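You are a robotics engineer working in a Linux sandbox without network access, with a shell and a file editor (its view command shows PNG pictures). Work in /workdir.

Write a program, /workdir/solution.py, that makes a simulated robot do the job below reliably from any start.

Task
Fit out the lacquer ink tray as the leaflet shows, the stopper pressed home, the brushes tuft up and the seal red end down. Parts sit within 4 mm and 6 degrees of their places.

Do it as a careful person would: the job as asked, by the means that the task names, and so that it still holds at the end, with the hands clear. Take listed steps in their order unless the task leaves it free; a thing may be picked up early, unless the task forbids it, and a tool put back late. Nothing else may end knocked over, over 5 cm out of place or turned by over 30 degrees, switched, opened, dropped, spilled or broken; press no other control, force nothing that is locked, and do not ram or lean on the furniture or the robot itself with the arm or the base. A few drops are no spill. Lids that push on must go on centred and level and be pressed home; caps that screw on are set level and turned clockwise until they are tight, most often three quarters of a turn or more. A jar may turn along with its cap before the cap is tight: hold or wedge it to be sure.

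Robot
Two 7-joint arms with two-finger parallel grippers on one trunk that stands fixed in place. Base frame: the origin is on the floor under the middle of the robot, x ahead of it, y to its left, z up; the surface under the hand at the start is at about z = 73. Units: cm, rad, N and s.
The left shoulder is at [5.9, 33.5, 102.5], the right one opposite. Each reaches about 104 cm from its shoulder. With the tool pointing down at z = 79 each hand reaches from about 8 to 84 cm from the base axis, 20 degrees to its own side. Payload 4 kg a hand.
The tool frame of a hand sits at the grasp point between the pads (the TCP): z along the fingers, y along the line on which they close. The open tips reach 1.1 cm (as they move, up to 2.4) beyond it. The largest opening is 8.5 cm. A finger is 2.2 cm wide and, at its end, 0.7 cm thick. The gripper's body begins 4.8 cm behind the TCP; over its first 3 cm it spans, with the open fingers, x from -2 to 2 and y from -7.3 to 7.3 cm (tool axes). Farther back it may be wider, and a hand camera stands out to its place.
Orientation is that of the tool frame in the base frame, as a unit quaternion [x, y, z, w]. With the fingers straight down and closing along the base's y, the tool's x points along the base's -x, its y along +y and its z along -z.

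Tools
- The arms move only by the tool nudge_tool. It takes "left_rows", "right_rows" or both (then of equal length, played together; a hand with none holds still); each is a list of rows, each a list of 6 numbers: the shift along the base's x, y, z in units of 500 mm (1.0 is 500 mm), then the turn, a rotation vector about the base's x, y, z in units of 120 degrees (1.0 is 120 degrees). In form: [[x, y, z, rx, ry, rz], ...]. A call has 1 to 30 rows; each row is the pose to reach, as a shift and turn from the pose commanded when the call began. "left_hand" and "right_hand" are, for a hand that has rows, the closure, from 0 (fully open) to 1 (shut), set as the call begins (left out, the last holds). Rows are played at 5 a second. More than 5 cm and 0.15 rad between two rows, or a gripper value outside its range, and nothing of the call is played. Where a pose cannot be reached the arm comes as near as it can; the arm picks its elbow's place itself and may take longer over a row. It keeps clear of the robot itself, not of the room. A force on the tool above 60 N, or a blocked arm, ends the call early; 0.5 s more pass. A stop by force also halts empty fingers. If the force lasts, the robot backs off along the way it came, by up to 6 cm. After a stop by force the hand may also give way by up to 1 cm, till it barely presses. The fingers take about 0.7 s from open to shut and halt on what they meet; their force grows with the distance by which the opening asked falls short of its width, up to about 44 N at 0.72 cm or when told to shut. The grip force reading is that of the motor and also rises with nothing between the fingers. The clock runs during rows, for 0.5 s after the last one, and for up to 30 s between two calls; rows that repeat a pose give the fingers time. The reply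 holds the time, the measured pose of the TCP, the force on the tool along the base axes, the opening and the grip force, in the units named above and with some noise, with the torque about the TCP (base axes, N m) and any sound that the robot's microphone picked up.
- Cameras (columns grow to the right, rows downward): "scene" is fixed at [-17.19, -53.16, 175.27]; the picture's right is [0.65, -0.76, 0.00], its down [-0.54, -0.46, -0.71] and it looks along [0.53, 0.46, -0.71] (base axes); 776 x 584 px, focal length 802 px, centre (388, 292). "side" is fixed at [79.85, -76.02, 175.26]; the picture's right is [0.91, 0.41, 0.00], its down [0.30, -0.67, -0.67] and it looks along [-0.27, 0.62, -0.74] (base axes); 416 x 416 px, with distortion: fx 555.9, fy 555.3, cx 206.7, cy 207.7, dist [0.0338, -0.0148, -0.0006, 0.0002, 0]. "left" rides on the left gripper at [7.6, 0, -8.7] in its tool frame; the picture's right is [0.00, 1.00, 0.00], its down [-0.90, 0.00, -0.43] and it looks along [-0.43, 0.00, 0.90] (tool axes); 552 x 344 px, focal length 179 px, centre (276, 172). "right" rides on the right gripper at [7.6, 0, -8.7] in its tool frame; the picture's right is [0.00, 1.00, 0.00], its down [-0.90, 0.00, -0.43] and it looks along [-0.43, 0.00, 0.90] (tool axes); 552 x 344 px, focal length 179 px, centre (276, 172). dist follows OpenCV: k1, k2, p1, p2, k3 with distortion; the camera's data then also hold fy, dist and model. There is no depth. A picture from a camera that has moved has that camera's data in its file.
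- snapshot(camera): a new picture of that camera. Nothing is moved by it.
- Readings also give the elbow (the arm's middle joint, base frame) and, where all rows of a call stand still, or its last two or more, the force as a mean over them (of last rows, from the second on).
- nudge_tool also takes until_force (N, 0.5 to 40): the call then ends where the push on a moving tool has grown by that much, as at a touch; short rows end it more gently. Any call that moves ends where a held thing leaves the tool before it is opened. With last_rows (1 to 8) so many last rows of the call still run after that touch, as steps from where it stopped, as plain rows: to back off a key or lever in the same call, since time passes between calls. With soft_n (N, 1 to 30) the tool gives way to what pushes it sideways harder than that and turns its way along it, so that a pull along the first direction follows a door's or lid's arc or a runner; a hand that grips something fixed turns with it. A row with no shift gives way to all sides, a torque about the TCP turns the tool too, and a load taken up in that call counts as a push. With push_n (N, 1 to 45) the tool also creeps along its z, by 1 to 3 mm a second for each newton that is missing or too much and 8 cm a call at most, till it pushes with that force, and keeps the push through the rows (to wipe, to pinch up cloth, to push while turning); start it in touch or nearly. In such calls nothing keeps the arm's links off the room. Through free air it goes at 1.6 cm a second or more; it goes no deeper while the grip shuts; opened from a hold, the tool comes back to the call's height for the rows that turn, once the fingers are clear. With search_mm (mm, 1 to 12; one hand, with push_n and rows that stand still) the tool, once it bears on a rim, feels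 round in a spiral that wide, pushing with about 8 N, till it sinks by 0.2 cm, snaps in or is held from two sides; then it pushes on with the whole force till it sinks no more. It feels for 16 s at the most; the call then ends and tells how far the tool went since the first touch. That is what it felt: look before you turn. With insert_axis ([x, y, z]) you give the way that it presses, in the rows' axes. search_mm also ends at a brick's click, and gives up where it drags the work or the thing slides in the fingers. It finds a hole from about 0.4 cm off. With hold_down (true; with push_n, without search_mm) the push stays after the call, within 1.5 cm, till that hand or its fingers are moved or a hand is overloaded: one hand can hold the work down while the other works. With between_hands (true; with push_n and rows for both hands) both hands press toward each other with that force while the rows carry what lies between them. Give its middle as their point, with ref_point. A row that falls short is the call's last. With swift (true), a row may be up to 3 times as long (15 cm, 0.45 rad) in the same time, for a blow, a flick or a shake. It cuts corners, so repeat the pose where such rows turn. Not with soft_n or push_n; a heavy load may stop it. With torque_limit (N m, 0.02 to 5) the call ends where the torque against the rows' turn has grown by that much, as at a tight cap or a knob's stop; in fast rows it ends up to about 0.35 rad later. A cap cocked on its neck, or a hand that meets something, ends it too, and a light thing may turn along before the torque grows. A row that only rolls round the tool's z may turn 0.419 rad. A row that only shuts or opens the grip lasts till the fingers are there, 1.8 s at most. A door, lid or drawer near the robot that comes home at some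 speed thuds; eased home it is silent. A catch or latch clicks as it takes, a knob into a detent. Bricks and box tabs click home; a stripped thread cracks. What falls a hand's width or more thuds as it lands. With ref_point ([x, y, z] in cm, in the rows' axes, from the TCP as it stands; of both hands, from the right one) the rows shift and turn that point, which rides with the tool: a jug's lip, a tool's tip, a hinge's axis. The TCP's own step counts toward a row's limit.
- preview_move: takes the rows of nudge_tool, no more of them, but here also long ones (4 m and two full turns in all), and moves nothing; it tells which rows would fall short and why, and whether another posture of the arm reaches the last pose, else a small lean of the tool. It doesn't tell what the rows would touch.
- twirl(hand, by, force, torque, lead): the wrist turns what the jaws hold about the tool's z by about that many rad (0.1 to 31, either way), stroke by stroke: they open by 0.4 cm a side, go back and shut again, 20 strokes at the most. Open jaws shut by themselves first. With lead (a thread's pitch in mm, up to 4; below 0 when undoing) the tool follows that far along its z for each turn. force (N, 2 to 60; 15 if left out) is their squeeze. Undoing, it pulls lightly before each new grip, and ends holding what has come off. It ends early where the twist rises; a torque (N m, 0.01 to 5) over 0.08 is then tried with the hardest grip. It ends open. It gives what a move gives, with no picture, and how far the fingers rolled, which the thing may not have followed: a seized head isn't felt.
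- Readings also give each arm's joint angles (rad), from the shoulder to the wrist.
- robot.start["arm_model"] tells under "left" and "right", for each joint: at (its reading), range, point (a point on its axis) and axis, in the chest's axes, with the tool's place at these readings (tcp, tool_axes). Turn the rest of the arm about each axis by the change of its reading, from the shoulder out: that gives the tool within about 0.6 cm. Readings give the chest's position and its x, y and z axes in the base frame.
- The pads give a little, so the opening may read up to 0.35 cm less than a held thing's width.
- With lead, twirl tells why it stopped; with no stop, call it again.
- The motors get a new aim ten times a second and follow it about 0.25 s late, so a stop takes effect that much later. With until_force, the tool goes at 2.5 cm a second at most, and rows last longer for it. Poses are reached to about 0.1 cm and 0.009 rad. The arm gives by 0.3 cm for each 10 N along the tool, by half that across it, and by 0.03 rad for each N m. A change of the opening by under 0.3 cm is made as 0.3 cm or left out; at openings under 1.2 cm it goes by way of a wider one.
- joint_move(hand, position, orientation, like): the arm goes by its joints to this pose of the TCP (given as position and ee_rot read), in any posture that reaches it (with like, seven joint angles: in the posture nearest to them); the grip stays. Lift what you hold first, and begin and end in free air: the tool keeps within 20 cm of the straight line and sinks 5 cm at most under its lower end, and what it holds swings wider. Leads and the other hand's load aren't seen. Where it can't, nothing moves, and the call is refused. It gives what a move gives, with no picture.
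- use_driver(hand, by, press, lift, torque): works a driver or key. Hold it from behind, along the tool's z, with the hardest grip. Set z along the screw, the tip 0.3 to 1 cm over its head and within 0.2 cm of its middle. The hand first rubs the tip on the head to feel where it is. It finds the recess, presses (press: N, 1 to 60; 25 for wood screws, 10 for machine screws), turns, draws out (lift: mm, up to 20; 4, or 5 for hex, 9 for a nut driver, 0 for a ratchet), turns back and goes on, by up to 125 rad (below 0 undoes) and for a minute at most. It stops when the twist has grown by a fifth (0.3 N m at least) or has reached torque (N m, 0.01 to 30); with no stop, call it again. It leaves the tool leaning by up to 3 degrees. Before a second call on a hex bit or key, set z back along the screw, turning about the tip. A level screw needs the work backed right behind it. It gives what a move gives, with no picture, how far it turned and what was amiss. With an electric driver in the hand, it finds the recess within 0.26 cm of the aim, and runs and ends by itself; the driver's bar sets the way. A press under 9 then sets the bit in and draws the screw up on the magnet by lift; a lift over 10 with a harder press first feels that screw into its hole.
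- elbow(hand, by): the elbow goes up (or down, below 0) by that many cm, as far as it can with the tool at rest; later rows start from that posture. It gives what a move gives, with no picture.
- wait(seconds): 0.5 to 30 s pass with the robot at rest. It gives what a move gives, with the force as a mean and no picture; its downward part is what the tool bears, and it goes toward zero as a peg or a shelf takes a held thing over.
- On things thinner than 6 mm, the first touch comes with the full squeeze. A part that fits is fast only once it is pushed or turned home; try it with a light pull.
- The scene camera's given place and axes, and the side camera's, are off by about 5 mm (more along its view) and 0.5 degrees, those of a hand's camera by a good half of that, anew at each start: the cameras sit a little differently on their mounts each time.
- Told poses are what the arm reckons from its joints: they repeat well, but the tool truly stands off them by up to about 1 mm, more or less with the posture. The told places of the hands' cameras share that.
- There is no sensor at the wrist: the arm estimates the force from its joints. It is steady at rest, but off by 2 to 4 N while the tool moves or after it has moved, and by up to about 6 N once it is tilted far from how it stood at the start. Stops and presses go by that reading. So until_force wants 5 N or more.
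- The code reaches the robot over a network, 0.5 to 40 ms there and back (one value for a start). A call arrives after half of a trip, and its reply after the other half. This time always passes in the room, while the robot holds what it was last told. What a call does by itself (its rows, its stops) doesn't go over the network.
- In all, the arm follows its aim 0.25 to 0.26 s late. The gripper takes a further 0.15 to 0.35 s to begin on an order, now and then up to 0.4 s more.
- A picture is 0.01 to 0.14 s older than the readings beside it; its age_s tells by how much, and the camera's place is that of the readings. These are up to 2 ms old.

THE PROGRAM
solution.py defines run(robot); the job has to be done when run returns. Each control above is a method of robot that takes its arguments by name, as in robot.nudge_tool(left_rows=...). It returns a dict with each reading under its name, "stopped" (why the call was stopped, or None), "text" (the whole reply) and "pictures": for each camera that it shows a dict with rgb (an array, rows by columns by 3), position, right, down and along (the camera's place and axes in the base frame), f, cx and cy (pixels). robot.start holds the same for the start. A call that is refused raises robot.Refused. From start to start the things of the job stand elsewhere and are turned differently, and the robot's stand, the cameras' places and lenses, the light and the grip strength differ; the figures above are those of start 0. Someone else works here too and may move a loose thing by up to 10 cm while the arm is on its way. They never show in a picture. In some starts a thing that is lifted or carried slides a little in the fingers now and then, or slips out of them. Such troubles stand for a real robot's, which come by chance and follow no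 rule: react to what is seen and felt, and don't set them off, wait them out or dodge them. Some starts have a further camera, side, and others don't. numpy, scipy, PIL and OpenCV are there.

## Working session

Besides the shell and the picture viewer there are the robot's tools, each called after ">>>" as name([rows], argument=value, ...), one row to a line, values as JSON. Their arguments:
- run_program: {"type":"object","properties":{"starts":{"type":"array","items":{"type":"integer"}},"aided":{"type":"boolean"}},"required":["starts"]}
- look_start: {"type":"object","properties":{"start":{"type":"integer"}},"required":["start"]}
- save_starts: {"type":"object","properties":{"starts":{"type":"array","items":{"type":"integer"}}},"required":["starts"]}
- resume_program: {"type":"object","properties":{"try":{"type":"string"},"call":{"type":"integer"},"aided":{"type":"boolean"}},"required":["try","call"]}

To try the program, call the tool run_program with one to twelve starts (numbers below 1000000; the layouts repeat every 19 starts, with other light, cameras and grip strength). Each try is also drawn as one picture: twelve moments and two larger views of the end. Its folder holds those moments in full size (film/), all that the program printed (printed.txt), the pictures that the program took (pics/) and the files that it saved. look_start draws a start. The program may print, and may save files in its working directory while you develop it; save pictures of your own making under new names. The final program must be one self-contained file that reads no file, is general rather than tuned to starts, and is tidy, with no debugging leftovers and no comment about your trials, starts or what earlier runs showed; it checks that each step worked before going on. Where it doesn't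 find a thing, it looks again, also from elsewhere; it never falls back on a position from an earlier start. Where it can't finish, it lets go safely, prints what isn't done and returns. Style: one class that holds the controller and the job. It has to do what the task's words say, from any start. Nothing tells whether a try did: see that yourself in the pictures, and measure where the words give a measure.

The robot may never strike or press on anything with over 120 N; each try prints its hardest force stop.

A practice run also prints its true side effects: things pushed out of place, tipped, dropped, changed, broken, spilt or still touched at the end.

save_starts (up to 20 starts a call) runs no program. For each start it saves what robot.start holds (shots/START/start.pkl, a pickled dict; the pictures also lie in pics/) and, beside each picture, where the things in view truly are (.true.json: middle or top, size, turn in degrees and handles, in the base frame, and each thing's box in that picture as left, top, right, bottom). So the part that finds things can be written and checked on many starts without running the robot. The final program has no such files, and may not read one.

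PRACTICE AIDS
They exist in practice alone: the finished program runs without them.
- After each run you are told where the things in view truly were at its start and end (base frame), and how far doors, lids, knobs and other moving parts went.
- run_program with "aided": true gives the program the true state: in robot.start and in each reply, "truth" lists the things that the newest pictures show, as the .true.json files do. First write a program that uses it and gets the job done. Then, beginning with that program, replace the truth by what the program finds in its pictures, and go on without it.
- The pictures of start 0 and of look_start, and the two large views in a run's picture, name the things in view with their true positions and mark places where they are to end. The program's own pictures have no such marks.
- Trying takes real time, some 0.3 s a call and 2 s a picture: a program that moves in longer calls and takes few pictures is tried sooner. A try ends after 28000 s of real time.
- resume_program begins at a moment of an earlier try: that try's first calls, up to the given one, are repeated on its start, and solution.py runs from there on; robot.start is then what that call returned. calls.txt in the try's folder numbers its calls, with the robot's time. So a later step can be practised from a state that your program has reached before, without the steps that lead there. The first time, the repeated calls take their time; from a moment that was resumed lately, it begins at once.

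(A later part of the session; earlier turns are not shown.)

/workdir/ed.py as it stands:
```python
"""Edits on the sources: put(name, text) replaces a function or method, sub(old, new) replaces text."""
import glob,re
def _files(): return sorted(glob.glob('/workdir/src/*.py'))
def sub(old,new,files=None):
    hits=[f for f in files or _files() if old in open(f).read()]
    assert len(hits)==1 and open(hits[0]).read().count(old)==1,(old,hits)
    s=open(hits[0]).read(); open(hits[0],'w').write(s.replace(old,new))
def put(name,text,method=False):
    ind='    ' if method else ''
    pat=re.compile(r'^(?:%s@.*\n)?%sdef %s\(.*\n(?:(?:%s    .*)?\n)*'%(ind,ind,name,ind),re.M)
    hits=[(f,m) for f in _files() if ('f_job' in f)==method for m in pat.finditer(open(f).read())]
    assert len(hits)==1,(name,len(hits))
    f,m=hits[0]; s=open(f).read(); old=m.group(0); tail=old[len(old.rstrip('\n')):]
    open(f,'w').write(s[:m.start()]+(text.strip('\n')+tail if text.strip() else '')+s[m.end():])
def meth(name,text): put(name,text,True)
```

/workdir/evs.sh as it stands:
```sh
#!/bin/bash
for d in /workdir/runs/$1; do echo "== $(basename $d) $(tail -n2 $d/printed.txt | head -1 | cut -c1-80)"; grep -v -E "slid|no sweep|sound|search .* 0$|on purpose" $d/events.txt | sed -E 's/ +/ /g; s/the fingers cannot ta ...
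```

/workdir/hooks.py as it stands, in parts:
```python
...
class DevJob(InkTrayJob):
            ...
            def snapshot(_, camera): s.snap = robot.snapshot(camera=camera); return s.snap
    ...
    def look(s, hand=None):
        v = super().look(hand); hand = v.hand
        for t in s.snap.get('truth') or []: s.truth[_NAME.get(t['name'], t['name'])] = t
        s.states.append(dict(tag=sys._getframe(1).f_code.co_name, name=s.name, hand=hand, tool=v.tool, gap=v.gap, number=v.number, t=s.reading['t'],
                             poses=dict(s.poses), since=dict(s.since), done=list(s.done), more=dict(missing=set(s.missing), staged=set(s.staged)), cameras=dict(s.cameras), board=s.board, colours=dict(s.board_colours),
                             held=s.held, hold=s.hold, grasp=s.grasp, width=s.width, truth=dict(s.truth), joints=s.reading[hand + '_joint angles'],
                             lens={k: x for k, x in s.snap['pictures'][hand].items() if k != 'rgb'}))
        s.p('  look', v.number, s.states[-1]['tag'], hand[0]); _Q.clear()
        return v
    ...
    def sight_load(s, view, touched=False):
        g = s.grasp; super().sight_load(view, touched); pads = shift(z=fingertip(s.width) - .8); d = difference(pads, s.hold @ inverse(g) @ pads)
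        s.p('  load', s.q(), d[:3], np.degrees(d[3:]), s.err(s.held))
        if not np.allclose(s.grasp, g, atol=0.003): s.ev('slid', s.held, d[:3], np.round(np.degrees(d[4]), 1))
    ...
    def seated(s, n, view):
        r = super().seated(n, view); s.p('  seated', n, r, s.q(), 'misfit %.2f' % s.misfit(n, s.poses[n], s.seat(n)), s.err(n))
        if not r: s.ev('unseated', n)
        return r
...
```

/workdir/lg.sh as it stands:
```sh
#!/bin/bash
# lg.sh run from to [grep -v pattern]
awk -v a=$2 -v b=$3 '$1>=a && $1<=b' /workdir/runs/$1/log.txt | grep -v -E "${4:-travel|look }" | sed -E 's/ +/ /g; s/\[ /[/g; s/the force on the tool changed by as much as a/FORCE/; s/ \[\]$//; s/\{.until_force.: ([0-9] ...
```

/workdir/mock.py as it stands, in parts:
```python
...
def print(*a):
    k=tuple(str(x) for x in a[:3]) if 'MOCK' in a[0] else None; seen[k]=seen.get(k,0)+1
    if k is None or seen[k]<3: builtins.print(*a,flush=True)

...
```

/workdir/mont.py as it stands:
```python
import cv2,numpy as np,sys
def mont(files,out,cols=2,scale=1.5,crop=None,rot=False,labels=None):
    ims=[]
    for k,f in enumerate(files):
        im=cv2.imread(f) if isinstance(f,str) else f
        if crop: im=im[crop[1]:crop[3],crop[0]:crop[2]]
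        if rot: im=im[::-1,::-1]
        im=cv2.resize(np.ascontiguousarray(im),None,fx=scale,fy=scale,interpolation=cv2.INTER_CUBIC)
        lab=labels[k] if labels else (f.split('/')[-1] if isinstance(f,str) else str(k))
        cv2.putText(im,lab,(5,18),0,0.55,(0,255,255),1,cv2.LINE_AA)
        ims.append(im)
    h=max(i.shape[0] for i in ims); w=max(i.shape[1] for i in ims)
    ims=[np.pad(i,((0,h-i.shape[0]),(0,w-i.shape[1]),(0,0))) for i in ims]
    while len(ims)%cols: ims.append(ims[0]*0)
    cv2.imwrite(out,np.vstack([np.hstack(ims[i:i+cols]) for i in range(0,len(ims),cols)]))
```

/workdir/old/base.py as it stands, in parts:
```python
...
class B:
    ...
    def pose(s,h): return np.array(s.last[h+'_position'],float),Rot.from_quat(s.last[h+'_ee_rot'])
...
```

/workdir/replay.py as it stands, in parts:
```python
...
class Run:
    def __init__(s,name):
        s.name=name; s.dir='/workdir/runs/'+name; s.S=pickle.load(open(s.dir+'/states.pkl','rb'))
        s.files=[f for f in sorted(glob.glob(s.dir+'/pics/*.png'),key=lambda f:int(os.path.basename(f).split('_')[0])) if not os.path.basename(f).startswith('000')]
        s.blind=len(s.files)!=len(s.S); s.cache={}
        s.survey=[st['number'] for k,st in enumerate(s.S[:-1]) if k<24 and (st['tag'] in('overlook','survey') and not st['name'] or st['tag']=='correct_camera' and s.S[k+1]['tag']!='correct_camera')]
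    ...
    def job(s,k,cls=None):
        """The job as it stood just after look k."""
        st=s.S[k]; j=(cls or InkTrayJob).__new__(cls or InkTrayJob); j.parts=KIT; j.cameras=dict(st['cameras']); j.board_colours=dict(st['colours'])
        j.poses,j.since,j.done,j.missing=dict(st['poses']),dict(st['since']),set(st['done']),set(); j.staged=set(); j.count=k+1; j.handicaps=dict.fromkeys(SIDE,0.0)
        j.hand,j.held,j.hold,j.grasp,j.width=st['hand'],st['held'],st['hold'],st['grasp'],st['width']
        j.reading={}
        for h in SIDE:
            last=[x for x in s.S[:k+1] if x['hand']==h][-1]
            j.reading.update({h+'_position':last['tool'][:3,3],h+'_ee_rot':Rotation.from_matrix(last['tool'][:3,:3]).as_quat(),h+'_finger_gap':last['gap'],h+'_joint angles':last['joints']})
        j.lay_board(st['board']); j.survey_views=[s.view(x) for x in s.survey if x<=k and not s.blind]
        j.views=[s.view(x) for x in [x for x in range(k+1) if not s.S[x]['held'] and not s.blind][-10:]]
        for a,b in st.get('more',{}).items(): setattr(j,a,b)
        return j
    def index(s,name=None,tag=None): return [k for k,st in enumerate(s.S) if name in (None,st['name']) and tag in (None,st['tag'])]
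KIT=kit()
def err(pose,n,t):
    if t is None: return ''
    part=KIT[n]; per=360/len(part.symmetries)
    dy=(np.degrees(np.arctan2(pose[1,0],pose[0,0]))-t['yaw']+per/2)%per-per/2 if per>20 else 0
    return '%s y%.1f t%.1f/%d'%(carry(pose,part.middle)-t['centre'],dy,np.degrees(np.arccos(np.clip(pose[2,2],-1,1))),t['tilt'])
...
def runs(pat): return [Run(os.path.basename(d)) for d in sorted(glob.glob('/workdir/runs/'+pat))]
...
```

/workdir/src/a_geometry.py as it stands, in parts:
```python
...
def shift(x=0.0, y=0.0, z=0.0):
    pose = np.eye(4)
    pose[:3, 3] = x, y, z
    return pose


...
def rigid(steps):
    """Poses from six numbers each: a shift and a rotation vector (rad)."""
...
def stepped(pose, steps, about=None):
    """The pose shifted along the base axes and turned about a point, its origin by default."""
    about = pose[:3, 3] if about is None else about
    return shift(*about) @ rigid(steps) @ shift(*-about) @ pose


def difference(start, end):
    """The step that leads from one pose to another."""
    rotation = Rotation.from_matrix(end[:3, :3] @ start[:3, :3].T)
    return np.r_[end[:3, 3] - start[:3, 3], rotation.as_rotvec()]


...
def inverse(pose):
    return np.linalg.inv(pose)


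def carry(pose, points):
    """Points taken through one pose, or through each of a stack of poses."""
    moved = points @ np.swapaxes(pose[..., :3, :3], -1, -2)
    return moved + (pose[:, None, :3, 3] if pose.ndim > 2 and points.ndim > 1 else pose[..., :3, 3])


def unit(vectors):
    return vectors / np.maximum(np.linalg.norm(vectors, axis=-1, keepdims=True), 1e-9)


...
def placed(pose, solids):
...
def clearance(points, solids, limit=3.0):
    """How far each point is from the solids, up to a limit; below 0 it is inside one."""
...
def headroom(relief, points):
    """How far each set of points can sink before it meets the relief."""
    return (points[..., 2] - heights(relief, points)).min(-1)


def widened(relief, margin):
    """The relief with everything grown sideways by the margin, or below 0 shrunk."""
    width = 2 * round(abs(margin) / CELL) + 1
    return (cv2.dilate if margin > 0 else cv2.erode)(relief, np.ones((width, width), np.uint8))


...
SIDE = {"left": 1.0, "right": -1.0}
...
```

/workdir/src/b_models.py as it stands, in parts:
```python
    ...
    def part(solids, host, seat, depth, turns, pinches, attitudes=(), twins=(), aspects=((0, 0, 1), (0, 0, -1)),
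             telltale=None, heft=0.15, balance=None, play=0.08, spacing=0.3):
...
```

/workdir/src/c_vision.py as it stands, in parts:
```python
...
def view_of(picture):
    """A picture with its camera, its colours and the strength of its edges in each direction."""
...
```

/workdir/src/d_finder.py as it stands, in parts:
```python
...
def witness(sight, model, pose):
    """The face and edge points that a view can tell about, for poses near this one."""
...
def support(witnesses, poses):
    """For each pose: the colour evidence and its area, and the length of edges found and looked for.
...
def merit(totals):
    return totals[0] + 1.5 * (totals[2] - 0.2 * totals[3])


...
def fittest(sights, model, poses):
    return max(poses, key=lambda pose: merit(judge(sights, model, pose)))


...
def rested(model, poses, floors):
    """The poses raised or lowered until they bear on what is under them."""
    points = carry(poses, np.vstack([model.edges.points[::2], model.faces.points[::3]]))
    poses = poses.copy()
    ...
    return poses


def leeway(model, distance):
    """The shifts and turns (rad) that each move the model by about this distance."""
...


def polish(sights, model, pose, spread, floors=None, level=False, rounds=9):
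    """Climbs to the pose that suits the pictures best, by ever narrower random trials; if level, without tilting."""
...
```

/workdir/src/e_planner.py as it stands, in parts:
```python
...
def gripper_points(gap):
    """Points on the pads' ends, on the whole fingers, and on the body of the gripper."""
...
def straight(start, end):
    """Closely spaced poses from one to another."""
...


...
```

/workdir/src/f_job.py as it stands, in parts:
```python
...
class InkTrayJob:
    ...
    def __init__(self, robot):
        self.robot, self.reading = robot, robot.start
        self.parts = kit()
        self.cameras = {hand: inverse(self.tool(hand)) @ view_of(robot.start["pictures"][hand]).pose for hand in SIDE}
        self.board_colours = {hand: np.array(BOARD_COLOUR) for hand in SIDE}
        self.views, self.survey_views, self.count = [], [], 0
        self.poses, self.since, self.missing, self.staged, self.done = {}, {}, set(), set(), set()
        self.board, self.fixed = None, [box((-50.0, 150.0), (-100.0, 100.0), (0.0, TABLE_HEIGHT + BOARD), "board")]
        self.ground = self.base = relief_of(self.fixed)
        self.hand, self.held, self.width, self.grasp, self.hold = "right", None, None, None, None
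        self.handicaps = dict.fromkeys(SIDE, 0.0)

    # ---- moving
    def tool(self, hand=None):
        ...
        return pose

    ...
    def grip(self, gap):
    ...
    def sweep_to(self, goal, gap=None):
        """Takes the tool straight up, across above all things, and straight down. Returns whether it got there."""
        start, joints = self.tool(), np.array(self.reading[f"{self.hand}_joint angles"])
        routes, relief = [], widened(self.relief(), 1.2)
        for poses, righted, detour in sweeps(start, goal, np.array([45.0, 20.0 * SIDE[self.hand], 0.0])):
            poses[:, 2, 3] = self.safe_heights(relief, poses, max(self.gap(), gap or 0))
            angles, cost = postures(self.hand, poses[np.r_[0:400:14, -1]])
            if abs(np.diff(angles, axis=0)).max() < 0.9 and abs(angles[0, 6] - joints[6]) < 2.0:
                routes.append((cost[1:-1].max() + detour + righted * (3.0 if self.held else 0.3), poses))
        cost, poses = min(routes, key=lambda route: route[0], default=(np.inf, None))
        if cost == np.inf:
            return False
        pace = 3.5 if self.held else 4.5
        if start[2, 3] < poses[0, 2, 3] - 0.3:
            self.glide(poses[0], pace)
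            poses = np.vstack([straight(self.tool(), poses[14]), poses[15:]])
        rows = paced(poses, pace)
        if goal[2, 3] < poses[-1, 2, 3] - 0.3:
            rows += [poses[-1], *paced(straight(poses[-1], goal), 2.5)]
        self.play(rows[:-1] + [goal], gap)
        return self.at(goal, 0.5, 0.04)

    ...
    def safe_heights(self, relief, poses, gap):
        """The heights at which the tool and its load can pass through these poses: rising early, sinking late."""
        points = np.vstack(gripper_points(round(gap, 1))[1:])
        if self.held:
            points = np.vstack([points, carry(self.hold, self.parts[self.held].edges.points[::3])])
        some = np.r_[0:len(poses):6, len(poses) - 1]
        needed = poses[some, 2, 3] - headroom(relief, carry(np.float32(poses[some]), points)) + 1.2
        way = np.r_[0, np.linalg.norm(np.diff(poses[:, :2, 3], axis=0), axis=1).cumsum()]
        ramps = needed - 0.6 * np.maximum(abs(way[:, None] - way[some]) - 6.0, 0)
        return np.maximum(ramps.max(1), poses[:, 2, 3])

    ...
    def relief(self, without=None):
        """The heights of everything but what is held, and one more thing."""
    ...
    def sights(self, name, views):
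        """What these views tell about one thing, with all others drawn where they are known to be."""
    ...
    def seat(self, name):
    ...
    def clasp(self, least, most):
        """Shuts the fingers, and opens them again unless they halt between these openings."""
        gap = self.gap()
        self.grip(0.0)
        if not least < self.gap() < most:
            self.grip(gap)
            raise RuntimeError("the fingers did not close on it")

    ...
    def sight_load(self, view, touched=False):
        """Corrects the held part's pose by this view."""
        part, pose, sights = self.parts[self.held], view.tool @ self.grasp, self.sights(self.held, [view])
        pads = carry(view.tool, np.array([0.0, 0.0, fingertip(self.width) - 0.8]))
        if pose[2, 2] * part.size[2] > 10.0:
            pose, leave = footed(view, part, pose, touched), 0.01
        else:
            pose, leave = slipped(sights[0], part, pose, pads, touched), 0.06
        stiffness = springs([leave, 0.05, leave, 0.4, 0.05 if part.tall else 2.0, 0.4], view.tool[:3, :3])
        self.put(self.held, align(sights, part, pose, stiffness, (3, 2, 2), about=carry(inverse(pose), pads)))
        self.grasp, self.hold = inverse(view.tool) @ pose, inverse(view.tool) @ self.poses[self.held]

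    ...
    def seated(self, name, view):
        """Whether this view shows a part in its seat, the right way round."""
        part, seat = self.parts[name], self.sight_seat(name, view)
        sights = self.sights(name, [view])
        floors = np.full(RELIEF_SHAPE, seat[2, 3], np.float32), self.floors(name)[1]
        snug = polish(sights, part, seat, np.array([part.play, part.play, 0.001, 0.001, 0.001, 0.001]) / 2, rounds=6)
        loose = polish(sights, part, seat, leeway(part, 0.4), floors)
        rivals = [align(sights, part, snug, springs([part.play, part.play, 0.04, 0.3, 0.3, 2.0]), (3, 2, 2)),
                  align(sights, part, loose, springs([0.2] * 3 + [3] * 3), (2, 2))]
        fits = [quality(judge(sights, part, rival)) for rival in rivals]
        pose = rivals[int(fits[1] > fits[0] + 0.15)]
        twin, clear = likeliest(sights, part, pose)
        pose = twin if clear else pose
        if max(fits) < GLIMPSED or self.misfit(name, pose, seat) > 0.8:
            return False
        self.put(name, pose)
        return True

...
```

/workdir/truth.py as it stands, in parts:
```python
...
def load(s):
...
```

>>> run_program(starts=[128,131], aided=true)

```text
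start 128: the program ran to its end; ended at 652 s after 346 calls; force stops 0; side effects: none; picture: runs/028_start128/film.png
truly, at the start (base frame, cm): short divider middle [60.0, 2.0, 74.6], turned -90.0 degrees; long divider middle [64.0, 2.0, 74.6], turned -90.0 degrees; purple inkstone middle [42.5, 18.5, 75.1], turned -90.0 degrees; ink stick rest middle [42.5, 28.0, 75.1], turned -90.0 degrees; vermilion ink stick middle [31.4, 29.0, 74.1], turned -7.0 degrees; copper water dropper middle [56.2, 23.4, 75.6], turned 54.0 degrees; seal paste pot middle [37.6, -32.4, 74.8], turned -101.0 degrees; blue porcelain lid middle [49.3, -29.8, 75.2], turned -169.0 degrees; walnut brush stand middle [42.3, -19.7, 75.7], turned -120.0 degrees; bamboo writing brush middle [60.0, -15.0, 83.8], turned -90.0 degrees; black writing brush middle [60.0, -21.0, 83.0], turned -90.0 degrees; red writing brush middle [60.0, -27.0, 82.1], turned -90.0 degrees; green stone seal middle [64.2, -27.7, 77.0], turned 158.0 degrees; brass stopper middle [66.8, 33.7, 73.9], turned 9.0 degrees; lacquer ink tray middle [46.0, 2.0, 74.9], turned -90.0 degrees; ink kit board middle [50.0, 2.0, 75.0], turned -90.0 degrees
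truly, at the end (base frame, cm): short divider middle [48.6, 4.3, 75.2], turned -90.0 degrees; long divider middle [46.1, 4.3, 75.2], turned 0.0 degrees; purple inkstone middle [42.9, 1.2, 75.7], turned -90.0 degrees; ink stick rest middle [42.7, 7.5, 75.7], turned -90.0 degrees; vermilion ink stick middle [42.7, 7.5, 77.1], turned -91.0 degrees; copper water dropper middle [51.7, 1.2, 76.2], turned -90.0 degrees; seal paste pot middle [51.7, 7.5, 75.7], turned -16.0 degrees; blue porcelain lid middle [51.7, 7.5, 77.7], turned -141.0 degrees; walnut brush stand middle [46.1, -4.5, 76.3], turned -90.0 degrees; bamboo writing brush middle [52.4, -4.5, 84.9], turned -75.0 degrees; black writing brush middle [60.0, -21.0, 83.0], turned -90.0 degrees; red writing brush middle [60.0, -27.0, 82.1], turned -90.0 degrees; green stone seal middle [64.2, -27.7, 77.0], turned 159.0 degrees; brass stopper middle [51.7, 1.3, 78.4], turned -145.0 degrees; lacquer ink tray middle [46.0, 2.0, 74.9], turned -90.0 degrees; ink kit board middle [50.0, 2.0, 75.0], turned -90.0 degrees
10 events, t 652.0 cpu 149 MB 540

start 131: the program ran to its end; ended at 175 s after 72 calls; force stops 0; side effects: none; picture: runs/028_start131/film.png
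truly, at the start (base frame, cm): short divider middle [64.8, 3.7, 74.6], turned -73.0 degrees; long divider middle [65.3, -20.6, 74.6], turned -87.0 degrees; purple inkstone middle [42.5, 3.5, 75.1], turned -90.0 degrees; ink stick rest middle [42.5, 13.0, 75.1], turned -90.0 degrees; vermilion ink stick middle [54.4, 6.2, 75.2], turned -111.0 degrees; copper water dropper middle [54.0, 13.9, 75.6], turned -90.0 degrees; seal paste pot middle [32.8, -39.2, 74.9], turned 73.0 degrees; blue porcelain lid middle [41.4, -36.8, 75.2], turned -78.0 degrees; walnut brush stand middle [47.2, -28.4, 75.7], turned 77.0 degrees; bamboo writing brush middle [60.0, -30.0, 83.8], turned -90.0 degrees; black writing brush middle [60.0, -36.0, 83.0], turned -90.0 degrees; red writing brush middle [60.0, -42.0, 82.1], turned -90.0 degrees; green stone seal middle [45.2, -47.9, 76.1], turned -6.0 degrees; brass stopper middle [59.4, 11.2, 74.6], turned -8.0 degrees; lacquer ink tray middle [46.0, -13.0, 74.9], turned -90.0 degrees; ink kit board middle [50.0, -13.0, 75.0], turned -90.0 degrees
truly, at the end (base frame, cm): short divider middle [48.7, -9.1, 75.2], turned -89.0 degrees; long divider middle [65.7, -18.8, 74.6], turned -87.0 degrees; purple inkstone middle [42.5, 4.9, 75.1], turned -89.0 degrees; ink stick rest middle [42.3, 14.4, 75.1], turned -89.0 degrees; vermilion ink stick middle [54.3, 9.0, 74.6], turned -105.0 degrees; copper water dropper middle [53.8, 15.5, 75.6], turned -89.0 degrees; seal paste pot middle [33.1, -38.4, 74.8], turned 84.0 degrees; blue porcelain lid middle [42.1, -35.4, 75.2], turned -77.0 degrees; walnut brush stand middle [47.8, -27.0, 75.7], turned 78.0 degrees; bamboo writing brush middle [61.2, -27.7, 83.9], turned -81.0 degrees; black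 writing brush middle [60.8, -34.3, 83.0], turned -89.0 degrees; red writing brush middle [60.8, -39.8, 82.2], turned -90.0 degrees; green stone seal middle [45.2, -47.9, 76.1], turned -6.0 degrees; brass stopper middle [59.2, 12.9, 74.6], turned -28.0 degrees; striped cloth middle [51.5, 36.3, 75.7], its own corners [[61.4, 41.1, 74.8], [64.6, 36.6, 74.4], [42.5, 24.5, 73.0], [41.9, 41.4, 73.0]], 29% lying open; cloth box middle [45.0, 71.5, 75.5], turned -90.0 degrees
3 events, t 175.1 cpu 87 MB 461
```

```bash
cd /workdir; ./evs.sh '028*'; W=200 ./lg.sh 028_start131 105 176 "trim" | head -70
```

```text
== 028_start128 10 events, t 652.0 cpu 149 MB 540
394 set down stopper|502 set down ink stick|652 TIME UP
== 028_start131 3 events, t 175.1 cpu 87 MB 461
150 FAIL long the fingers did not close on it|175 TIME UP
 105 nudge l {} [52.68 -1.81 79.92] F [-1.3, -1.0, 0.1] gap 4.99 0.0
 105 q [0.806, 1.199, 0.29, 0.689, -0.084, 1.632, 0.504] [33.61, 5.1, 117.59] 24
 110 nudge l {} [64.78 -20.59 79.4 ] F [0.1, -0.8, 1.1] gap 4.99 0.1
 110 q [1.011, 1.18, 0.182, 0.909, 0.618, 0.737, 1.765] [27.21, 0.3, 118.38] 18
 110 travel l [64.74 -20.56 79.39] [0.64 0. -0.77] miss [-0.04 0.03 -0.01] [-1. 2. -4.] q [1.01 1.18 0.18 0.91 0.62 0.74 1.76] [1.03 0.85 1.6 ] c 0.1
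 110 look 17 peek l
 110 track long divider True [0.52 0.46 0.52 0.46 0.46] err [0.04 0.04 0.02] yaw -179.7 tilt 0.0/0
 110 resolve long divider True err [0.04 0.04 0.02] yaw 0.3 tilt 0.0/0
 115 nudge l {} [49.96 46.03 100.05] F [0.1, 0.3, 1.2] gap 4.99 0.3
 115 q [-0.19, 0.391, 0.15, 1.518, -0.065, 1.236, 2.445] [21.78, 36.6, 141.3] 18
 115 travel l [50. 46. 100.] [0. 0. -1.] miss [0.04 -0.03 -0.05] [3. 2. -0.] q [-0.19 0.39 0.15 1.52 -0.07 1.24 2.44] [0.31 1.27 2.11] c 0.0
 119 nudge r {} [65.23 -19.37 80.03] F [-1.0, 1.1, 0.6] gap 2.2 0.0
 119 q [3.007, -1.045, 2.423, 1.201, 0.681, 1.131, -2.124] [42.1, -36.19, 124.0] 17
 119 travel r [65.28 -19.43 80.04] [0. -0. -1.] miss [0.05 -0.06 0.01] [-1. -0. 2.] q [3.01 -1.04 2.42 1.2 0.68 1.13 -2.12] [0.4 1.07 -1.99] c 0.0
 119 look 18 approach r
 119 track long divider True [0.52 0.68 0.75 0.68 0.68] err [0.13 -1.41 -0. ] yaw 0.2 tilt 0.1/0
 119 resolve long divider False err [0.13 -1.41 -0. ] yaw 0.2 tilt 0.1/0
 122 nudge r {} [65.72 -16.96 79.57] F [-1.4, 0.4, 0.0] gap 2.2 0.1
 122 q [3.042, -1.084, 2.384, 1.15, 0.723, 1.164, -2.152] [42.98, -34.99, 122.6] 3
 122 travel r [65.68 -16.85 79.59] [-0. 0. -1.] miss [-0.04 0.11 0.02] [1. 0. 1.] q [3.04 -1.08 2.38 1.15 0.72 1.16 -2.15] [0.39 1.08 -2. ] c 0.0
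 122 look 19 approach r
 122 track long divider True [0.78 0.76 0.8 0.76 0.76] err [0.03 0.02 0.01] yaw 0.3 tilt 0.1/0
 125 nudge r {} [65.69 -16.92 93.33] F [-1.2, 0.7, -1.5] gap 2.2 0.2
 125 q [3.047, -0.946, 2.293, 0.976, 0.658, 1.454, -2.079] [39.79, -34.6, 127.5] 6
 128 nudge r {} [50.04 -46.01 99.98] F [-2.4, 2.5, 0.5] gap 2.2 0.1
 128 q [2.288, -0.483, 2.344, 1.536, 0.356, 1.269, -2.258] [19.81, -46.4, 139.88] 10
 128 travel r [50. -46. 100.] [0. 0. -1.] miss [-0.04 0.01 0.02] [-1. 2. -3.] q [2.29 -0.48 2.34 1.54 0.36 1.27 -2.26] [0.31 1.27 -2.26] c 0.0
 132 nudge l {} [65.36 -18.7 78.8 ] F [1.1, -1.7, 0.0] gap 4.99 0.1
 132 q [0.997, 1.159, 0.199, 0.983, 0.613, 0.672, 1.766] [27.49, 0.92, 119.21] 18
 132 travel l [65.37 -18.7 78.91] [0.64 0. -0.77] miss [0.01 0. 0.11] [0. -4. 0.] q [1. 1.16 0.2 0.98 0.61 0.67 1.77] [1.06 0.81 1.57] c 0.1
 132 look 20 peek l
 132 track long divider True [0.46 0.46 0.46 0.46 0.46] err [0.04 0.08 0.01] yaw 0.3 tilt 0.0/0
 132 resolve long divider True err [0.04 0.08 0.01] yaw 0.3 tilt 0.0/0
 138 nudge l {} [65.73 -16.91 79.72] F [1.4, -0.8, -0.2] gap 2.2 0.0
 138 q [0.487, 1.187, -0.136, 0.782, -0.386, 0.908, 1.175] [40.68, 15.31, 118.4] 22
 138 travel l [65.7 -16.9 79.56] [0.04 -0.5 -0.87] miss [-0.03 0.01 -0.16] [-0. 2. -0.] q [0.49 1.19 -0.14 0.78 -0.39 0.91 1.18] [-0.11 0.88 1.06] c 0.0
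 138 look 21 approach l
 138 track long divider True [0.75 0.78 0.78 0.78 0.78] err [0.03 0.07 0.01] yaw 0.3 tilt 0.0/0
 138 resolve long divider True err [0.03 0.07 0.01] yaw 0.3 tilt 0.0/0
 138 take long divider left cost 2.7 lean 30 gap 2.2 grasp [-1.83 0. 2.65] [0.5 0. -0.87] err [0.03 0.07 0.01] yaw 0.3 tilt 0.0/0
 142 nudge l u8 [65.8 -16.85 76.68] F [2.5, -1.3, 3.2] gap 2.2 0.0
 142 q [0.482, 1.227, -0.147, 0.791, -0.387, 0.86, 1.201] [41.3, 15.19, 116.7] 5
 142 nudge l u9 [65.72 -16.87 76.64] F [2.5, 0.5, 3.7] gap 2.2 0.1
 142 q [0.482, 1.225, -0.147, 0.794, -0.387, 0.857, 1.201] [41.29, 15.1, 116.8] 1
 148 nudge l {} [65.37 -16.89 76.65] F [-2.3, 1.8, 5.7] gap 1.08 24.6
 148 q [0.483, 1.229, -0.148, 0.789, -0.386, 0.871, 1.199] [41.3, 15.11, 116.69] 2
 150 nudge l {} [65.51 -16.91 76.58] F [3.6, -2.4, -1.5] gap 2.16 0.1
 150 q [0.482, 1.229, -0.148, 0.789, -0.386, 0.867, 1.203] [41.3, 15.11, 116.69] 2
 150 !! FAIL long divider the fingers did not close on it
 151 nudge l {} [65.53 -16.93 79.37] F [2.2, 0.0, -0.6] gap 2.16 0.0
 151 q [0.485, 1.187, -0.141, 0.787, -0.379, 0.902, 1.169] [40.7, 15.31, 118.29] 4
 151 === attempt long divider
 151 !! search long divider 0
 156 nudge l {} [49.98 46.02 100.01] F [0.2, -0.3, -1.6] gap 2.16 0.0
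 156 q [-0.358, 0.401, -0.099, 1.506, 0.04, 1.237, 2.344] [21.1, 39.19, 141.2] 18
 156 travel l [50. 46. 100.] [0. 0. -1.] miss [0.02 -0.02 -0.01] [-1. -3. -4.] q [-0.36 0.4 -0.1 1.51 0.04 1.24 2.34] [0.31 1.27 2.11] c 0.0
 160 nudge r {} [65.79 -18.18 85.9 ] F [-2.0, 1.0, 1.4] gap 4.99 0.2
 160 q [3.016, -1.011, 2.335, 1.098, 0.691, 1.293, -2.185] [41.31, -35.79, 125.31] 16
 160 travel r [65.75 -18.14 85.94] [0. 0. -1.] miss [-0.04 0.04 0.04] [3. -3. 6.] q [3.02 -1.01 2.33 1.1 0.69 1.29 -2.19] [0.36 1.21 -2.03] c 0.0
 160 look 22 peek r
 165 nudge r {} [65.69 -19.27 85.96] F [-0.1, 1.8, -0.6] gap 4.99 0.0
 165 q [2.878, -1.187, 1.859, 1.129, 1.101, 1.492, 0.417] [43.8, -41.78, 118.8] 25
 166 nudge r {} [65.72 -19.28 85.91] F [-2.0, 1.3, 0.1] gap 4.99 0.1
 166 q [2.883, -1.196, 1.847, 1.117, 1.114, 1.51, 0.525] [44.0, -41.71, 118.41] 2
 166 travel r [65.76 -19.32 85.94] [0. 0. -1.] miss [0.04 -0.04 0.03] [4. -5. -5.] q [2.88 -1.2 1.85 1.12 1.11 1.51 0.53] [0.37 1.2 0.87] c 0.0
 166 look 23 peek r
 166 find long divider 2 q 0.77 m 76 err [0.01 0.03 0.02] yaw 179.9 tilt 0.0/0
 173 nudge r {} [65.7 -19.26 92.32] F [-0.9, 2.0, -1.6] gap 4.99 0.0
 173 q [2.902, -1.121, 1.81, 1.025, 1.066, 1.618, 0.572] [42.91, -40.6, 121.31] 4
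 175 nudge r {} [49.96 -46.04 100.08] F [-1.7, 3.0, -1.4] gap 4.99 0.2
```

```bash
cd /workdir && awk '$2>99 && $2<123' runs/028_start131/calls.txt | paste -sd'|'; cat > solution.py <<'E'
def run(robot):
    robot.snapshot(camera='scene'); robot.snapshot(camera='right'); robot.snapshot(camera='left')
    print({k: v for k, v in robot.start.items() if k.startswith(('right_pos', 'right_ee', 'right_joint', 'right_elbow'))})
E
```

```text
44 99.5 s nudge_tool|45 99.6 s snapshot|46 105.3 s nudge_tool|47 109.5 s nudge_tool|48 109.5 s snapshot|49 115.0 s nudge_tool|50 119.0 s nudge_tool|51 119.1 s snapshot|52 121.9 s nudge_tool|53 121.9 s snapshot
```

>>> resume_program(try="028_start131", call=49, aided=true)

```text
start 131: the program ran to its end; ended at 115 s after 3 calls; force stops 0; side effects: none; picture: runs/029_start131/film.png
truly, at the start (base frame, cm): short divider middle [64.8, 3.7, 74.6], turned -73.0 degrees; long divider middle [65.3, -20.6, 74.6], turned -87.0 degrees; purple inkstone middle [42.5, 3.5, 75.1], turned -90.0 degrees; ink stick rest middle [42.5, 13.0, 75.1], turned -90.0 degrees; vermilion ink stick middle [54.4, 6.2, 75.2], turned -111.0 degrees; copper water dropper middle [54.0, 13.9, 75.6], turned -90.0 degrees; seal paste pot middle [32.8, -39.2, 74.9], turned 73.0 degrees; blue porcelain lid middle [41.4, -36.8, 75.2], turned -78.0 degrees; walnut brush stand middle [47.2, -28.4, 75.7], turned 77.0 degrees; bamboo writing brush middle [60.0, -30.0, 83.8], turned -90.0 degrees; black writing brush middle [60.0, -36.0, 83.0], turned -90.0 degrees; red writing brush middle [60.0, -42.0, 82.1], turned -90.0 degrees; green stone seal middle [45.2, -47.9, 76.1], turned -6.0 degrees; brass stopper middle [59.4, 11.2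, 74.6], turned -8.0 degrees; lacquer ink tray middle [46.0, -13.0, 74.9], turned -90.0 degrees; ink kit board middle [50.0, -13.0, 75.0], turned -90.0 degrees
truly, at the end (base frame, cm): short divider middle [48.4, -10.6, 75.2], turned -90.0 degrees; long divider middle [65.3, -20.6, 74.6], turned -87.0 degrees; purple inkstone middle [42.5, 3.5, 75.1], turned -90.0 degrees; ink stick rest middle [42.5, 13.0, 75.1], turned -90.0 degrees; vermilion ink stick middle [54.4, 6.2, 75.2], turned -111.0 degrees; copper water dropper middle [54.0, 13.9, 75.6], turned -90.0 degrees; seal paste pot middle [32.8, -39.2, 74.9], turned 73.0 degrees; blue porcelain lid middle [41.4, -36.8, 75.2], turned -78.0 degrees; walnut brush stand middle [47.2, -28.4, 75.7], turned 77.0 degrees; bamboo writing brush middle [60.0, -30.0, 83.8], turned -90.0 degrees; black writing brush middle [60.0, -36.0, 83.0], turned -90.0 degrees; red writing brush middle [60.0, -42.0, 82.1], turned -90.0 degrees; green stone seal middle [45.2, -47.9, 76.1], turned -6.0 degrees; brass stopper middle [59.4, 11.2, 74.6], turned -8.0 degrees; striped cloth middle [51.5, 36.3, 75.7], its own corners [[61.4, 41.1, 74.8], [64.6, 36.6, 74.4], [42.5, 24.5, 73.0], [41.9, 41.4, 73.0]], 29% lying open; cloth box middle [45.0, 71.5, 75.5], turned -90.0 degrees
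{'right_position': [50.02, -45.96, 99.91], 'right_ee_rot': [-0.5, 0.866, 0.0, -0.001], 'right_joint angles': [2.417, -0.438, 2.56, 1.531, 0.25, 1.248, -1.988], 'right_elbow': [20.31, -43.39, 140.7]}
```

```bash
cd /workdir && sed -n '/^def sweeps/,/^def [a-z]*(/p;/^def paced/,/^$/p;/^def straight/,/^$/p' src/*.py | head -70; cat > t_tmp.py <<'E'
from replay import *
r=Run('028_start131'); j=r.job(17); j.poses=dict(r.S[18]['poses']); j.hand='right'
j.reading.update({'right_position':[50.02,-45.96,99.91],'right_ee_rot':[-0.5,0.866,0,-0.001],'right_joint angles':[2.417,-0.438,2.56,1.531,0.25,1.248,-1.988]})
rows=[]; j.play=lambda p,g=None,**k: rows.extend(p)
j.sweep_to(r.S[18]['tool'],2.2); rel=j.relief(); pts=np.vstack(gripper_points(5.0)[1:])
for p in rows: print(p[:3,3],'yaw %.0f'%np.degrees(np.arctan2(p[1,0],p[0,0])),p[:3,2],'room %.1f'%headroom(rel,carry(p,pts)), '%.1f'%min(clearance(carry(p,pts),placed(j.poses[n],KIT[n].solids)).min() for n in KIT if 'brush' in n))
for n in KIT:
    if 'brush' in n: print(n,err(j.poses[n],n,r.S[18]['truth'][n]),j.poses[n][:3,3],j.poses[n][:3,2])
pickle.dump(rows,open('rows.pkl','wb'))
E
./py t_tmp.py
```

```text
def straight(start, end):
    """Closely spaced poses from one to another."""
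    return stepped(start, np.linspace(0, 1, 400)[:, None] * difference(start, end))

def sweeps(start, end, home):
    """The ways from one pose to another, each with how much of a detour it is.

    They turn either way round: as the tool leans, or upright in between, or also drawn toward a home place.
    """
    shares = np.linspace(0, 1, 400)[:, None]
    relative = Rotation.from_matrix(end[:3, :3] @ start[:3, :3].T)
    yaw = 2 * np.arctan2(*relative.as_quat(canonical=True)[2:])
    swing = (Rotation.from_rotvec([0, 0, -yaw]) * relative).as_rotvec()
    shifts, bulge = shares * (end - start)[:3, 3], np.clip(4 * np.minimum(shares, 1 - shares), 0, 1)
    for total in (yaw, yaw - np.copysign(2 * np.pi, yaw)):
        turns = Rotation.from_rotvec(shares * (0, 0, total)) * Rotation.from_rotvec(shares * swing)
        axes = turns.apply(start[:3, 2])
        righting = unit(np.cross(axes, (0, 0, -1))) * np.arccos(np.clip(-axes[:, 2:], -1, 1))
        for righted, drawn in ((0, 0.0), (0, 0.4), (1, 0.0), (1, 0.4)):
            steps = np.c_[shifts + drawn * bulge * (home - start[:3, 3] - shifts) * (1, 1, 0),
                          (Rotation.from_rotvec(righted * bulge * righting) * turns).as_rotvec()]
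            yield stepped(start, steps), righted, drawn + 0.05 * abs(total)


def paced(poses, pace):
def paced(poses, pace):
    """Rows along closely spaced poses, at most the pace apart, and closer at both ends."""
    turns = Rotation.from_matrix(poses[:, :3, :3])
    lengths = np.maximum(np.linalg.norm(np.diff(poses[:, :3, 3], axis=0), axis=1) / pace,
                         (turns[1:] * turns[:-1].inv()).magnitude() / 0.12).cumsum()
    middles = np.arange(int(lengths[-1] + 3) if lengths[-1] > 0.5 else 1) + 0.5
    marks = np.minimum(np.minimum(middles, middles[::-1]) / 2, 1).cumsum()
    return list(poses[1:][np.searchsorted(lengths, lengths[-1] * marks[:-1] / marks[-1])]) + [poses[-1]]

[ 50.48 -45.16  99.31] yaw -119 [-0. -0. -1.] room 23.3 3.0
[ 51.81 -42.83  97.57] yaw -116 [-0. -0. -1.] room 21.5 3.0
[ 53.57 -39.76  95.28] yaw -112 [-0. -0. -1.] room 13.8 3.0
[ 55.51 -36.36  94.17] yaw -108 [-0. -0. -1.] room 5.4 1.1
[ 57.64 -32.63  94.17] yaw -103 [-0. -0. -1.] room 8.9 1.6
[ 59.74 -28.97  94.17] yaw -99 [-0. -0. -1.] room 7.1 1.5
[ 61.65 -25.63  92.55] yaw -95 [-0. -0. -1.] room 7.7 2.8
[ 63.44 -22.5   90.39] yaw -91 [-0. -0. -1.] room 12.6 3.0
[ 64.81 -20.1   88.73] yaw -88 [-0. -0. -1.] room 12.7 3.0
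[ 65.23 -19.37  88.22] yaw -87 [ 0.  0. -1.] room 12.1 3.0
[ 65.23 -19.37  88.22] yaw -87 [ 0.  0. -1.] room 12.1 3.0
[ 65.23 -19.37  87.71] yaw -87 [ 0.  0. -1.] room 11.6 3.0
[ 65.23 -19.37  86.17] yaw -87 [ 0.  0. -1.] room 10.1 3.0
[ 65.23 -19.37  84.12] yaw -87 [ 0.  0. -1.] room 8.0 3.0
[ 65.23 -19.37  82.06] yaw -87 [ 0.  0. -1.] room 6.0 3.0
[ 65.23 -19.37  80.52] yaw -87 [-0.  0. -1.] room 4.4 3.0
[ 65.23 -19.37  80.03] yaw -87 [ 0. -0. -1.] room 3.9 2.5
bamboo brush [-1.18 -2.25 -0.02] y0.0 t0.1/5 [ 60.03 -29.94  74.33] [-0. -0.  1.]
black brush [-0.77 -1.64  0.17] y0.0 t0.4/0 [ 60.09 -35.94  74.47] [-0.01  0.    1.  ]
red brush [-0.87 -2.18 -0.01] y0.0 t0.0/3 [ 60.03 -41.98  74.34] [-0. -0.  1.]
```

```bash
cd /workdir && cat >> t_tmp.py <<'E'
dense=np.vstack([straight(a,b)[::20] for a,b in zip(rows,rows[1:])])
for g in (5.0,2.2): print('gap',g,'least clearance %.2f'%clearance(carry(dense,np.vstack(gripper_points(g)[1:])).reshape(-1,3),placed(j.poses['bamboo brush'],KIT['bamboo brush'].solids)).min())
E
./py t_tmp.py | tail -2; W=190 ./lg.sh 028_start128 485 560 "travel|trim|look|nudge" | head -40
```

```text
gap 5.0 least clearance 0.96
gap 2.2 least clearance -0.35
 494 joint l {} [47.44 3.22 116.11] F [1.1, -1.9, -0.9] gap 5.0 0.0
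 497 track ink stick True [0.84 0.83 0.84 0.83 0.83] err [0.07 0.04 -0.02] yaw 167.7 tilt 90.0/90
 497 resolve ink stick False err [0.07 0.04 -0.02] yaw 167.7 tilt 90.0/90
 497 take ink stick left cost 4.7 lean 45 gap 2.2 grasp [1.3 -1.63 0.75] [-0.71 -0.71 -0. ] err [0.07 0.04 -0.02] yaw 167.7 tilt 90.0/90
 502 held 1.51 43.1 [0.0, -2.7, 0.4]
 502 !! set down ink stick
 502 !! no sweep ink stick held 
 502 from [31.3 27.39 76.89] [-0.08 -0.7 -0.71] [-0.922, 0.956, -0.539, 2.258, -0.398, 0.522, 2.56] to [44.5 25.91 78.43] [-0. -0.71 -0.71]
 519 joint l {} [50.02 3.15 116.15] F [-0.1, -0.7, -3.2] gap 1.48 42.8
 523 load [] [-0.01 0. -0. ] [0.03 0.28 -0.02] err [0.08 -0.03 0.02] yaw -0.0 tilt 89.9/90
 529 === attempt ink stick
 535 track ink stick True [0.76 0.76 0.76 0.76 0.76] err [-0.02 0.07 -0.03] yaw 0.1 tilt 90.0/90
 535 resolve ink stick True err [-0.02 0.07 -0.03] yaw 0.1 tilt 90.0/90
 539 track ink stick True [0.56 0.52 0.57 0.52 0.52] err [-0.02 0.07 -0.03] yaw -0.1 tilt 90.0/90
 539 resolve ink stick True err [-0.02 0.07 -0.03] yaw -0.1 tilt 90.0/90
 539 take ink stick left cost 2.6 lean 45 gap 3.8000000000000003 grasp [0. 0.97 2.92] [-0. -0.71 -0.71] err [-0.02 0.07 -0.03] yaw -0.1 tilt 90.0/90
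 544 held 2.2 42.9 [2.9, 1.3, -0.1]
 553 load [] [0.02 -0.01 0.01] [-0.06 0.59 0.06] err [0.08 0.04 0.07] yaw -0.0 tilt 0.5/0
 553 seat [0.74 0.73] [0. 0.03 0. ] [0. 0. -0.03] err [0.05 0.04 0.04] yaw -0.1 tilt 0.0/0
 554 load [] [0.04 -0. 0.03] [-0.03 1.49 0.03] err [0. 0.07 0.08] yaw 0.0 tilt 1.2/0
 554 seat [0.79 0.79] [0. -0. 0.01] [0. 0. -0.13] err [0.05 0.04 0.04] yaw -0.2 tilt 0.0/0
 558 sunk to [-0.01 0.02 0.07]
```

```bash
cd /workdir && cat > e1.py <<'E'
from ed import *
sub('''        points = np.vstack(gripper_points(round(gap, 1))[1:])
        if self.held:
            points = np.vstack([points, carry(self.hold, self.parts[self.held].edges.points[::3])])
        some''','''        points = np.vstack([each for opening in (0.0, gap / 2, gap) for each in gripper_points(round(opening, 1))[1:]])
        if self.held:
            points = np.vstack([points, carry(self.hold, self.parts[self.held].edges.points[::3])])
        some''')
sub('''        """The heights at which the tool and its load can pass through these poses: rising early, sinking late."""
''','''        """The heights at which the tool, open by up to the gap, and its load can pass: rising early, sinking late."""
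''')
sub("routes, relief = [], widened(self.relief(), 1.2)","routes, relief = [], widened(self.relief(), 1.8)")
put('slipped','''
def slipped(sight, part, pose, pads, plumb, touched):
    """The likeliest pose of a held part. Carried, it may have slid down the pads; touched, swivelled on them.

    The plumb is the way that was down, in the tool's frame, when the part was gripped.
    """
    axes = sight.view.tool[:3, :3]
    ways = unit(np.linspace(plumb, -axes[2], 3) * (1, 0, 1)) @ axes.T
    slides, swivels = (grid.ravel() for grid in np.meshgrid(np.arange(0.0, 0.05 if touched else 3.5, 0.08),
                                                            [0.0] if part.tall else np.linspace(-1.0, 1.0, 21) ** 3))
    steps = np.vstack([np.c_[np.outer(slides, way), np.outer(swivels * 1.5 / part.size.max(), axes[:, 1])]
                       for way in ways])
    trials, witnesses = stepped(pose, steps, pads), [witness(sight, part, pose)]
    totals = np.hstack([support(witnesses, some) for some in np.split(trials, len(ways))])
    doubt = (0.05 if touched else 0.14) * steps.any(1) + 0.2 * np.tile(abs(swivels), len(ways))
    return trials[(merit(totals) / (totals[1] + totals[3] + 1).mean() - doubt).argmax()]
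''')
sub("slipped(sights[0], part, pose, pads, touched)","slipped(sights[0], part, pose, pads, self.plumb, touched)")
sub('''        gap = self.gap()
        self.grip(0.0)
''','''        gap, self.plumb = self.gap(), -self.tool()[2, :3]
        self.grip(0.0)
''')
sub('''        self.hand, self.held, self.width, self.grasp, self.hold = "right", None, None, None, None
        self.handicaps = dict.fromkeys(SIDE, 0.0)
''','''        self.hand, self.handicaps = "right", dict.fromkeys(SIDE, 0.0)
        self.held = self.width = self.grasp = self.hold = self.plumb = None
''')
sub('''        loose = polish(sights, part, seat, leeway(part, 0.4), floors)
''','''        beside = seat @ rigid(np.outer(np.arange(-4.0, 4.1, 0.5), np.eye(6)[part.size[:2].argmax()]))
        loose = polish(sights, part, fittest(sights, part, rested(part, beside, floors)), leeway(part, 0.4), floors)
''')
sub("held=s.held, hold=s.hold,","held=s.held, plumb=s.plumb, hold=s.hold,",['/workdir/hooks.py'])
sub("j.reading={}","j.reading={}; j.plumb=st.get('plumb')",['/workdir/replay.py'])
E
./py e1.py; awk 'length>120' src/*.py
cat > t_128.py <<'E'
from replay import *
import json
r=Run('028_start128'); d='/workdir/runs/027_start128/'
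fs=[f for f in sorted(glob.glob(d+'pics/*.png'),key=lambda f:int(os.path.basename(f).split('_')[0])) if not os.path.basename(f).startswith('000')]
def pose_of(l): return view_of(dict(l,rgb=np.zeros((8,8,3),np.uint8))).pose
def view(k,j,gap):
    f=fs[k]; h='left' if 'left' in f else 'right'; st=[s for s in r.S if s['hand']==h][-1]; nominal=inverse(st['tool'])@pose_of(st['lens'])
    l=dict(st['lens']); l.update({a:b for a,b in json.load(open(f[:-4]+'.json')).items() if a in('position','right','down','along')})
    rgb=cv2.imread(f)[...,::-1]; v=view_of(dict(l,rgb=rgb)); v.rgb=rgb; v.hand=h; v.tool=v.pose@inverse(nominal); v.pose=v.tool@j.cameras[h]; v.gap=gap; v.number=999; return v
def job(k):
    j=r.job(k); j.put('tray',shift(-.35,-.25,0)@j.poses['tray']); return j
ks=r.index('ink stick','insert'); kt=r.index('ink stick','approach')[-1]
j=job(ks[0]); j.plumb=-r.S[kt]['tool'][2,:3]
for k in (80,81):
    v=view(k,j,2.2); t=time.time(); g=j.grasp; j.sight_load(v); print(k,difference(g,j.grasp),carry(j.poses['ink stick'],KIT['ink stick'].middle),'%.2fs'%(time.time()-t))
_q=quality; Q=[]
def quality(t,trust=0.0): Q.append(_q(t,trust)); return Q[-1]
import dev; dev.quality=quality
for k,gap in ((84,3.8),(122,5.0),(118,5.0),(121,5.0)):
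    j=job(r.index('ink stick','move')[-1]); Q.clear(); t=time.time(); print(k,j.seated('ink stick',view(k,j,gap)),np.array(Q),'%.2fs'%(time.time()-t))
E
./py t_128.py
```

```text
80 [ 1.63  0.    1.65  0.    0.   -0.  ] [40.17  7.5  79.97] 0.11s
81 [-0.  0.  0.  0. -0. -0.] [40.06  7.29 78.42] 0.12s
84 False [0.6  0.6  0.46 0.67] 0.22s
122 False [0.52 0.62 0.62 0.52 0.37 0.69] 0.26s
118 False [0.81 0.81 0.39 0.68] 0.27s
121 False [0.77 0.77 0.35 0.67] 0.26s
```

```bash
cd /workdir && cat > t_sens.py <<'E'
from replay import *
import dev
_q=quality; Q=[]
def quality(t,trust=0.0): Q.append(_q(t,trust)); return Q[-1]
dev.quality=quality
for R in [r for p in sys.argv[1].split() for r in runs(p)]:
  for k,s in enumerate(R.S):
    n=s['name']
    if not n or s['held'] or not any(a in n for a in sys.argv[2].split(',')) or not (s['tag']=='move' or s['tag']=='peek' and n in s['done']): continue
    part=KIT[n]; seat=part.seat.copy(); out=[]; up=min(part.depth,.8)-.03
    for off in [(0,0,0),(.3,0,up),(-.3,0,up),(0,.3,up),(0,-.3,up),(0,.6,up),(0,-.6,up),(0,1.2,up),(0,-1.2,up)]:
        j=R.job(k); part.seat=seat@shift(*-np.array(off)); Q.clear()
        try: r=j.seated(n,R.view(k)); out.append('%s %.2f/%.2f'%('Y' if r else 'n',*Q[-2:]))
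        except RuntimeError: out.append('lost')
    part.seat=seat; print(R.name[:3]+R.name[-3:],k,s['tag'][0],n[:6],' | '.join(out).replace('0.','.'),flush=True)
E
./py t_sens.py 028_start128 ink,lid,stopper,rest,divider,stand,pot,dropper
```

```text
028128 19 m short  Y .81/.80 | Y .78/.80 | Y .78/.80 | n .76/.78 | Y .76/.80 | n .18/.79 | n .29/.77 | n .18/.57 | n .01/.72
028128 24 m long d Y .80/.81 | Y .79/.80 | Y .80/.80 | Y .79/.80 | n .79/.76 | n .29/.78 | n .19/.80 | n .41/.67 | n -.15/.73
028128 25 p long d Y .60/.60 | n .73/.58 | n .74/.62 | n .74/.54 | n .75/.70 | n .07/.55 | n .75/.69 | n .11/.50 | Y .75/.69
028128 30 m inksto Y .89/.89 | Y .82/.90 | Y .84/.90 | Y .85/.90 | Y .77/.90 | Y .84/.90 | Y .76/.90 | n .75/.90 | n .65/.90
028128 35 m rest Y .84/.84 | n .68/.84 | Y .72/.84 | Y .77/.84 | Y .72/.84 | Y .73/.84 | n .65/.84 | Y .70/.84 | n .59/.84
028128 40 m pot Y .78/.78 | n .63/.78 | n .63/.79 | n .63/.79 | n .63/.78 | n .63/.78 | n .61/.79 | n .63/.78 | n .62/.78
028128 45 m droppe Y .78/.78 | n .77/.78 | Y .77/.78 | Y .77/.78 | n .77/.78 | n .77/.78 | n .77/.78 | n .77/.78 | n .59/.78
028128 51 m lid Y .84/.85 | n .86/.85 | Y .87/.85 | n .87/.85 | Y .86/.85 | n .82/.84 | n .86/.84 | n .84/.84 | n .28/.83
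028128 60 m stoppe Y .50/.53 | Y .50/.55 | n .33/.57 | Y .34/.48 | n .51/.58 | n .32/.57 | n .57/.57 | n .18/.42 | n .24/.54
028128 62 p droppe Y .79/.79 | Y .65/.74 | n .61/.77 | Y .65/.79 | n .65/.79 | n .65/.78 | n .59/.79 | n .63/.78 | n .60/.79
028128 72 m ink st Y .66/.68 | Y .66/.67 | n .65/.68 | Y .65/.66 | Y .66/.67 | Y .54/.67 | Y .59/.67 | Y .53/.67 | Y .58/.65
028128 77 m stand Y .95/.95 | Y .81/.95 | n .82/.95 | n .78/.95 | n .76/.95 | n .78/.95 | n .75/.95 | n .59/.95 | n .69/.95
```

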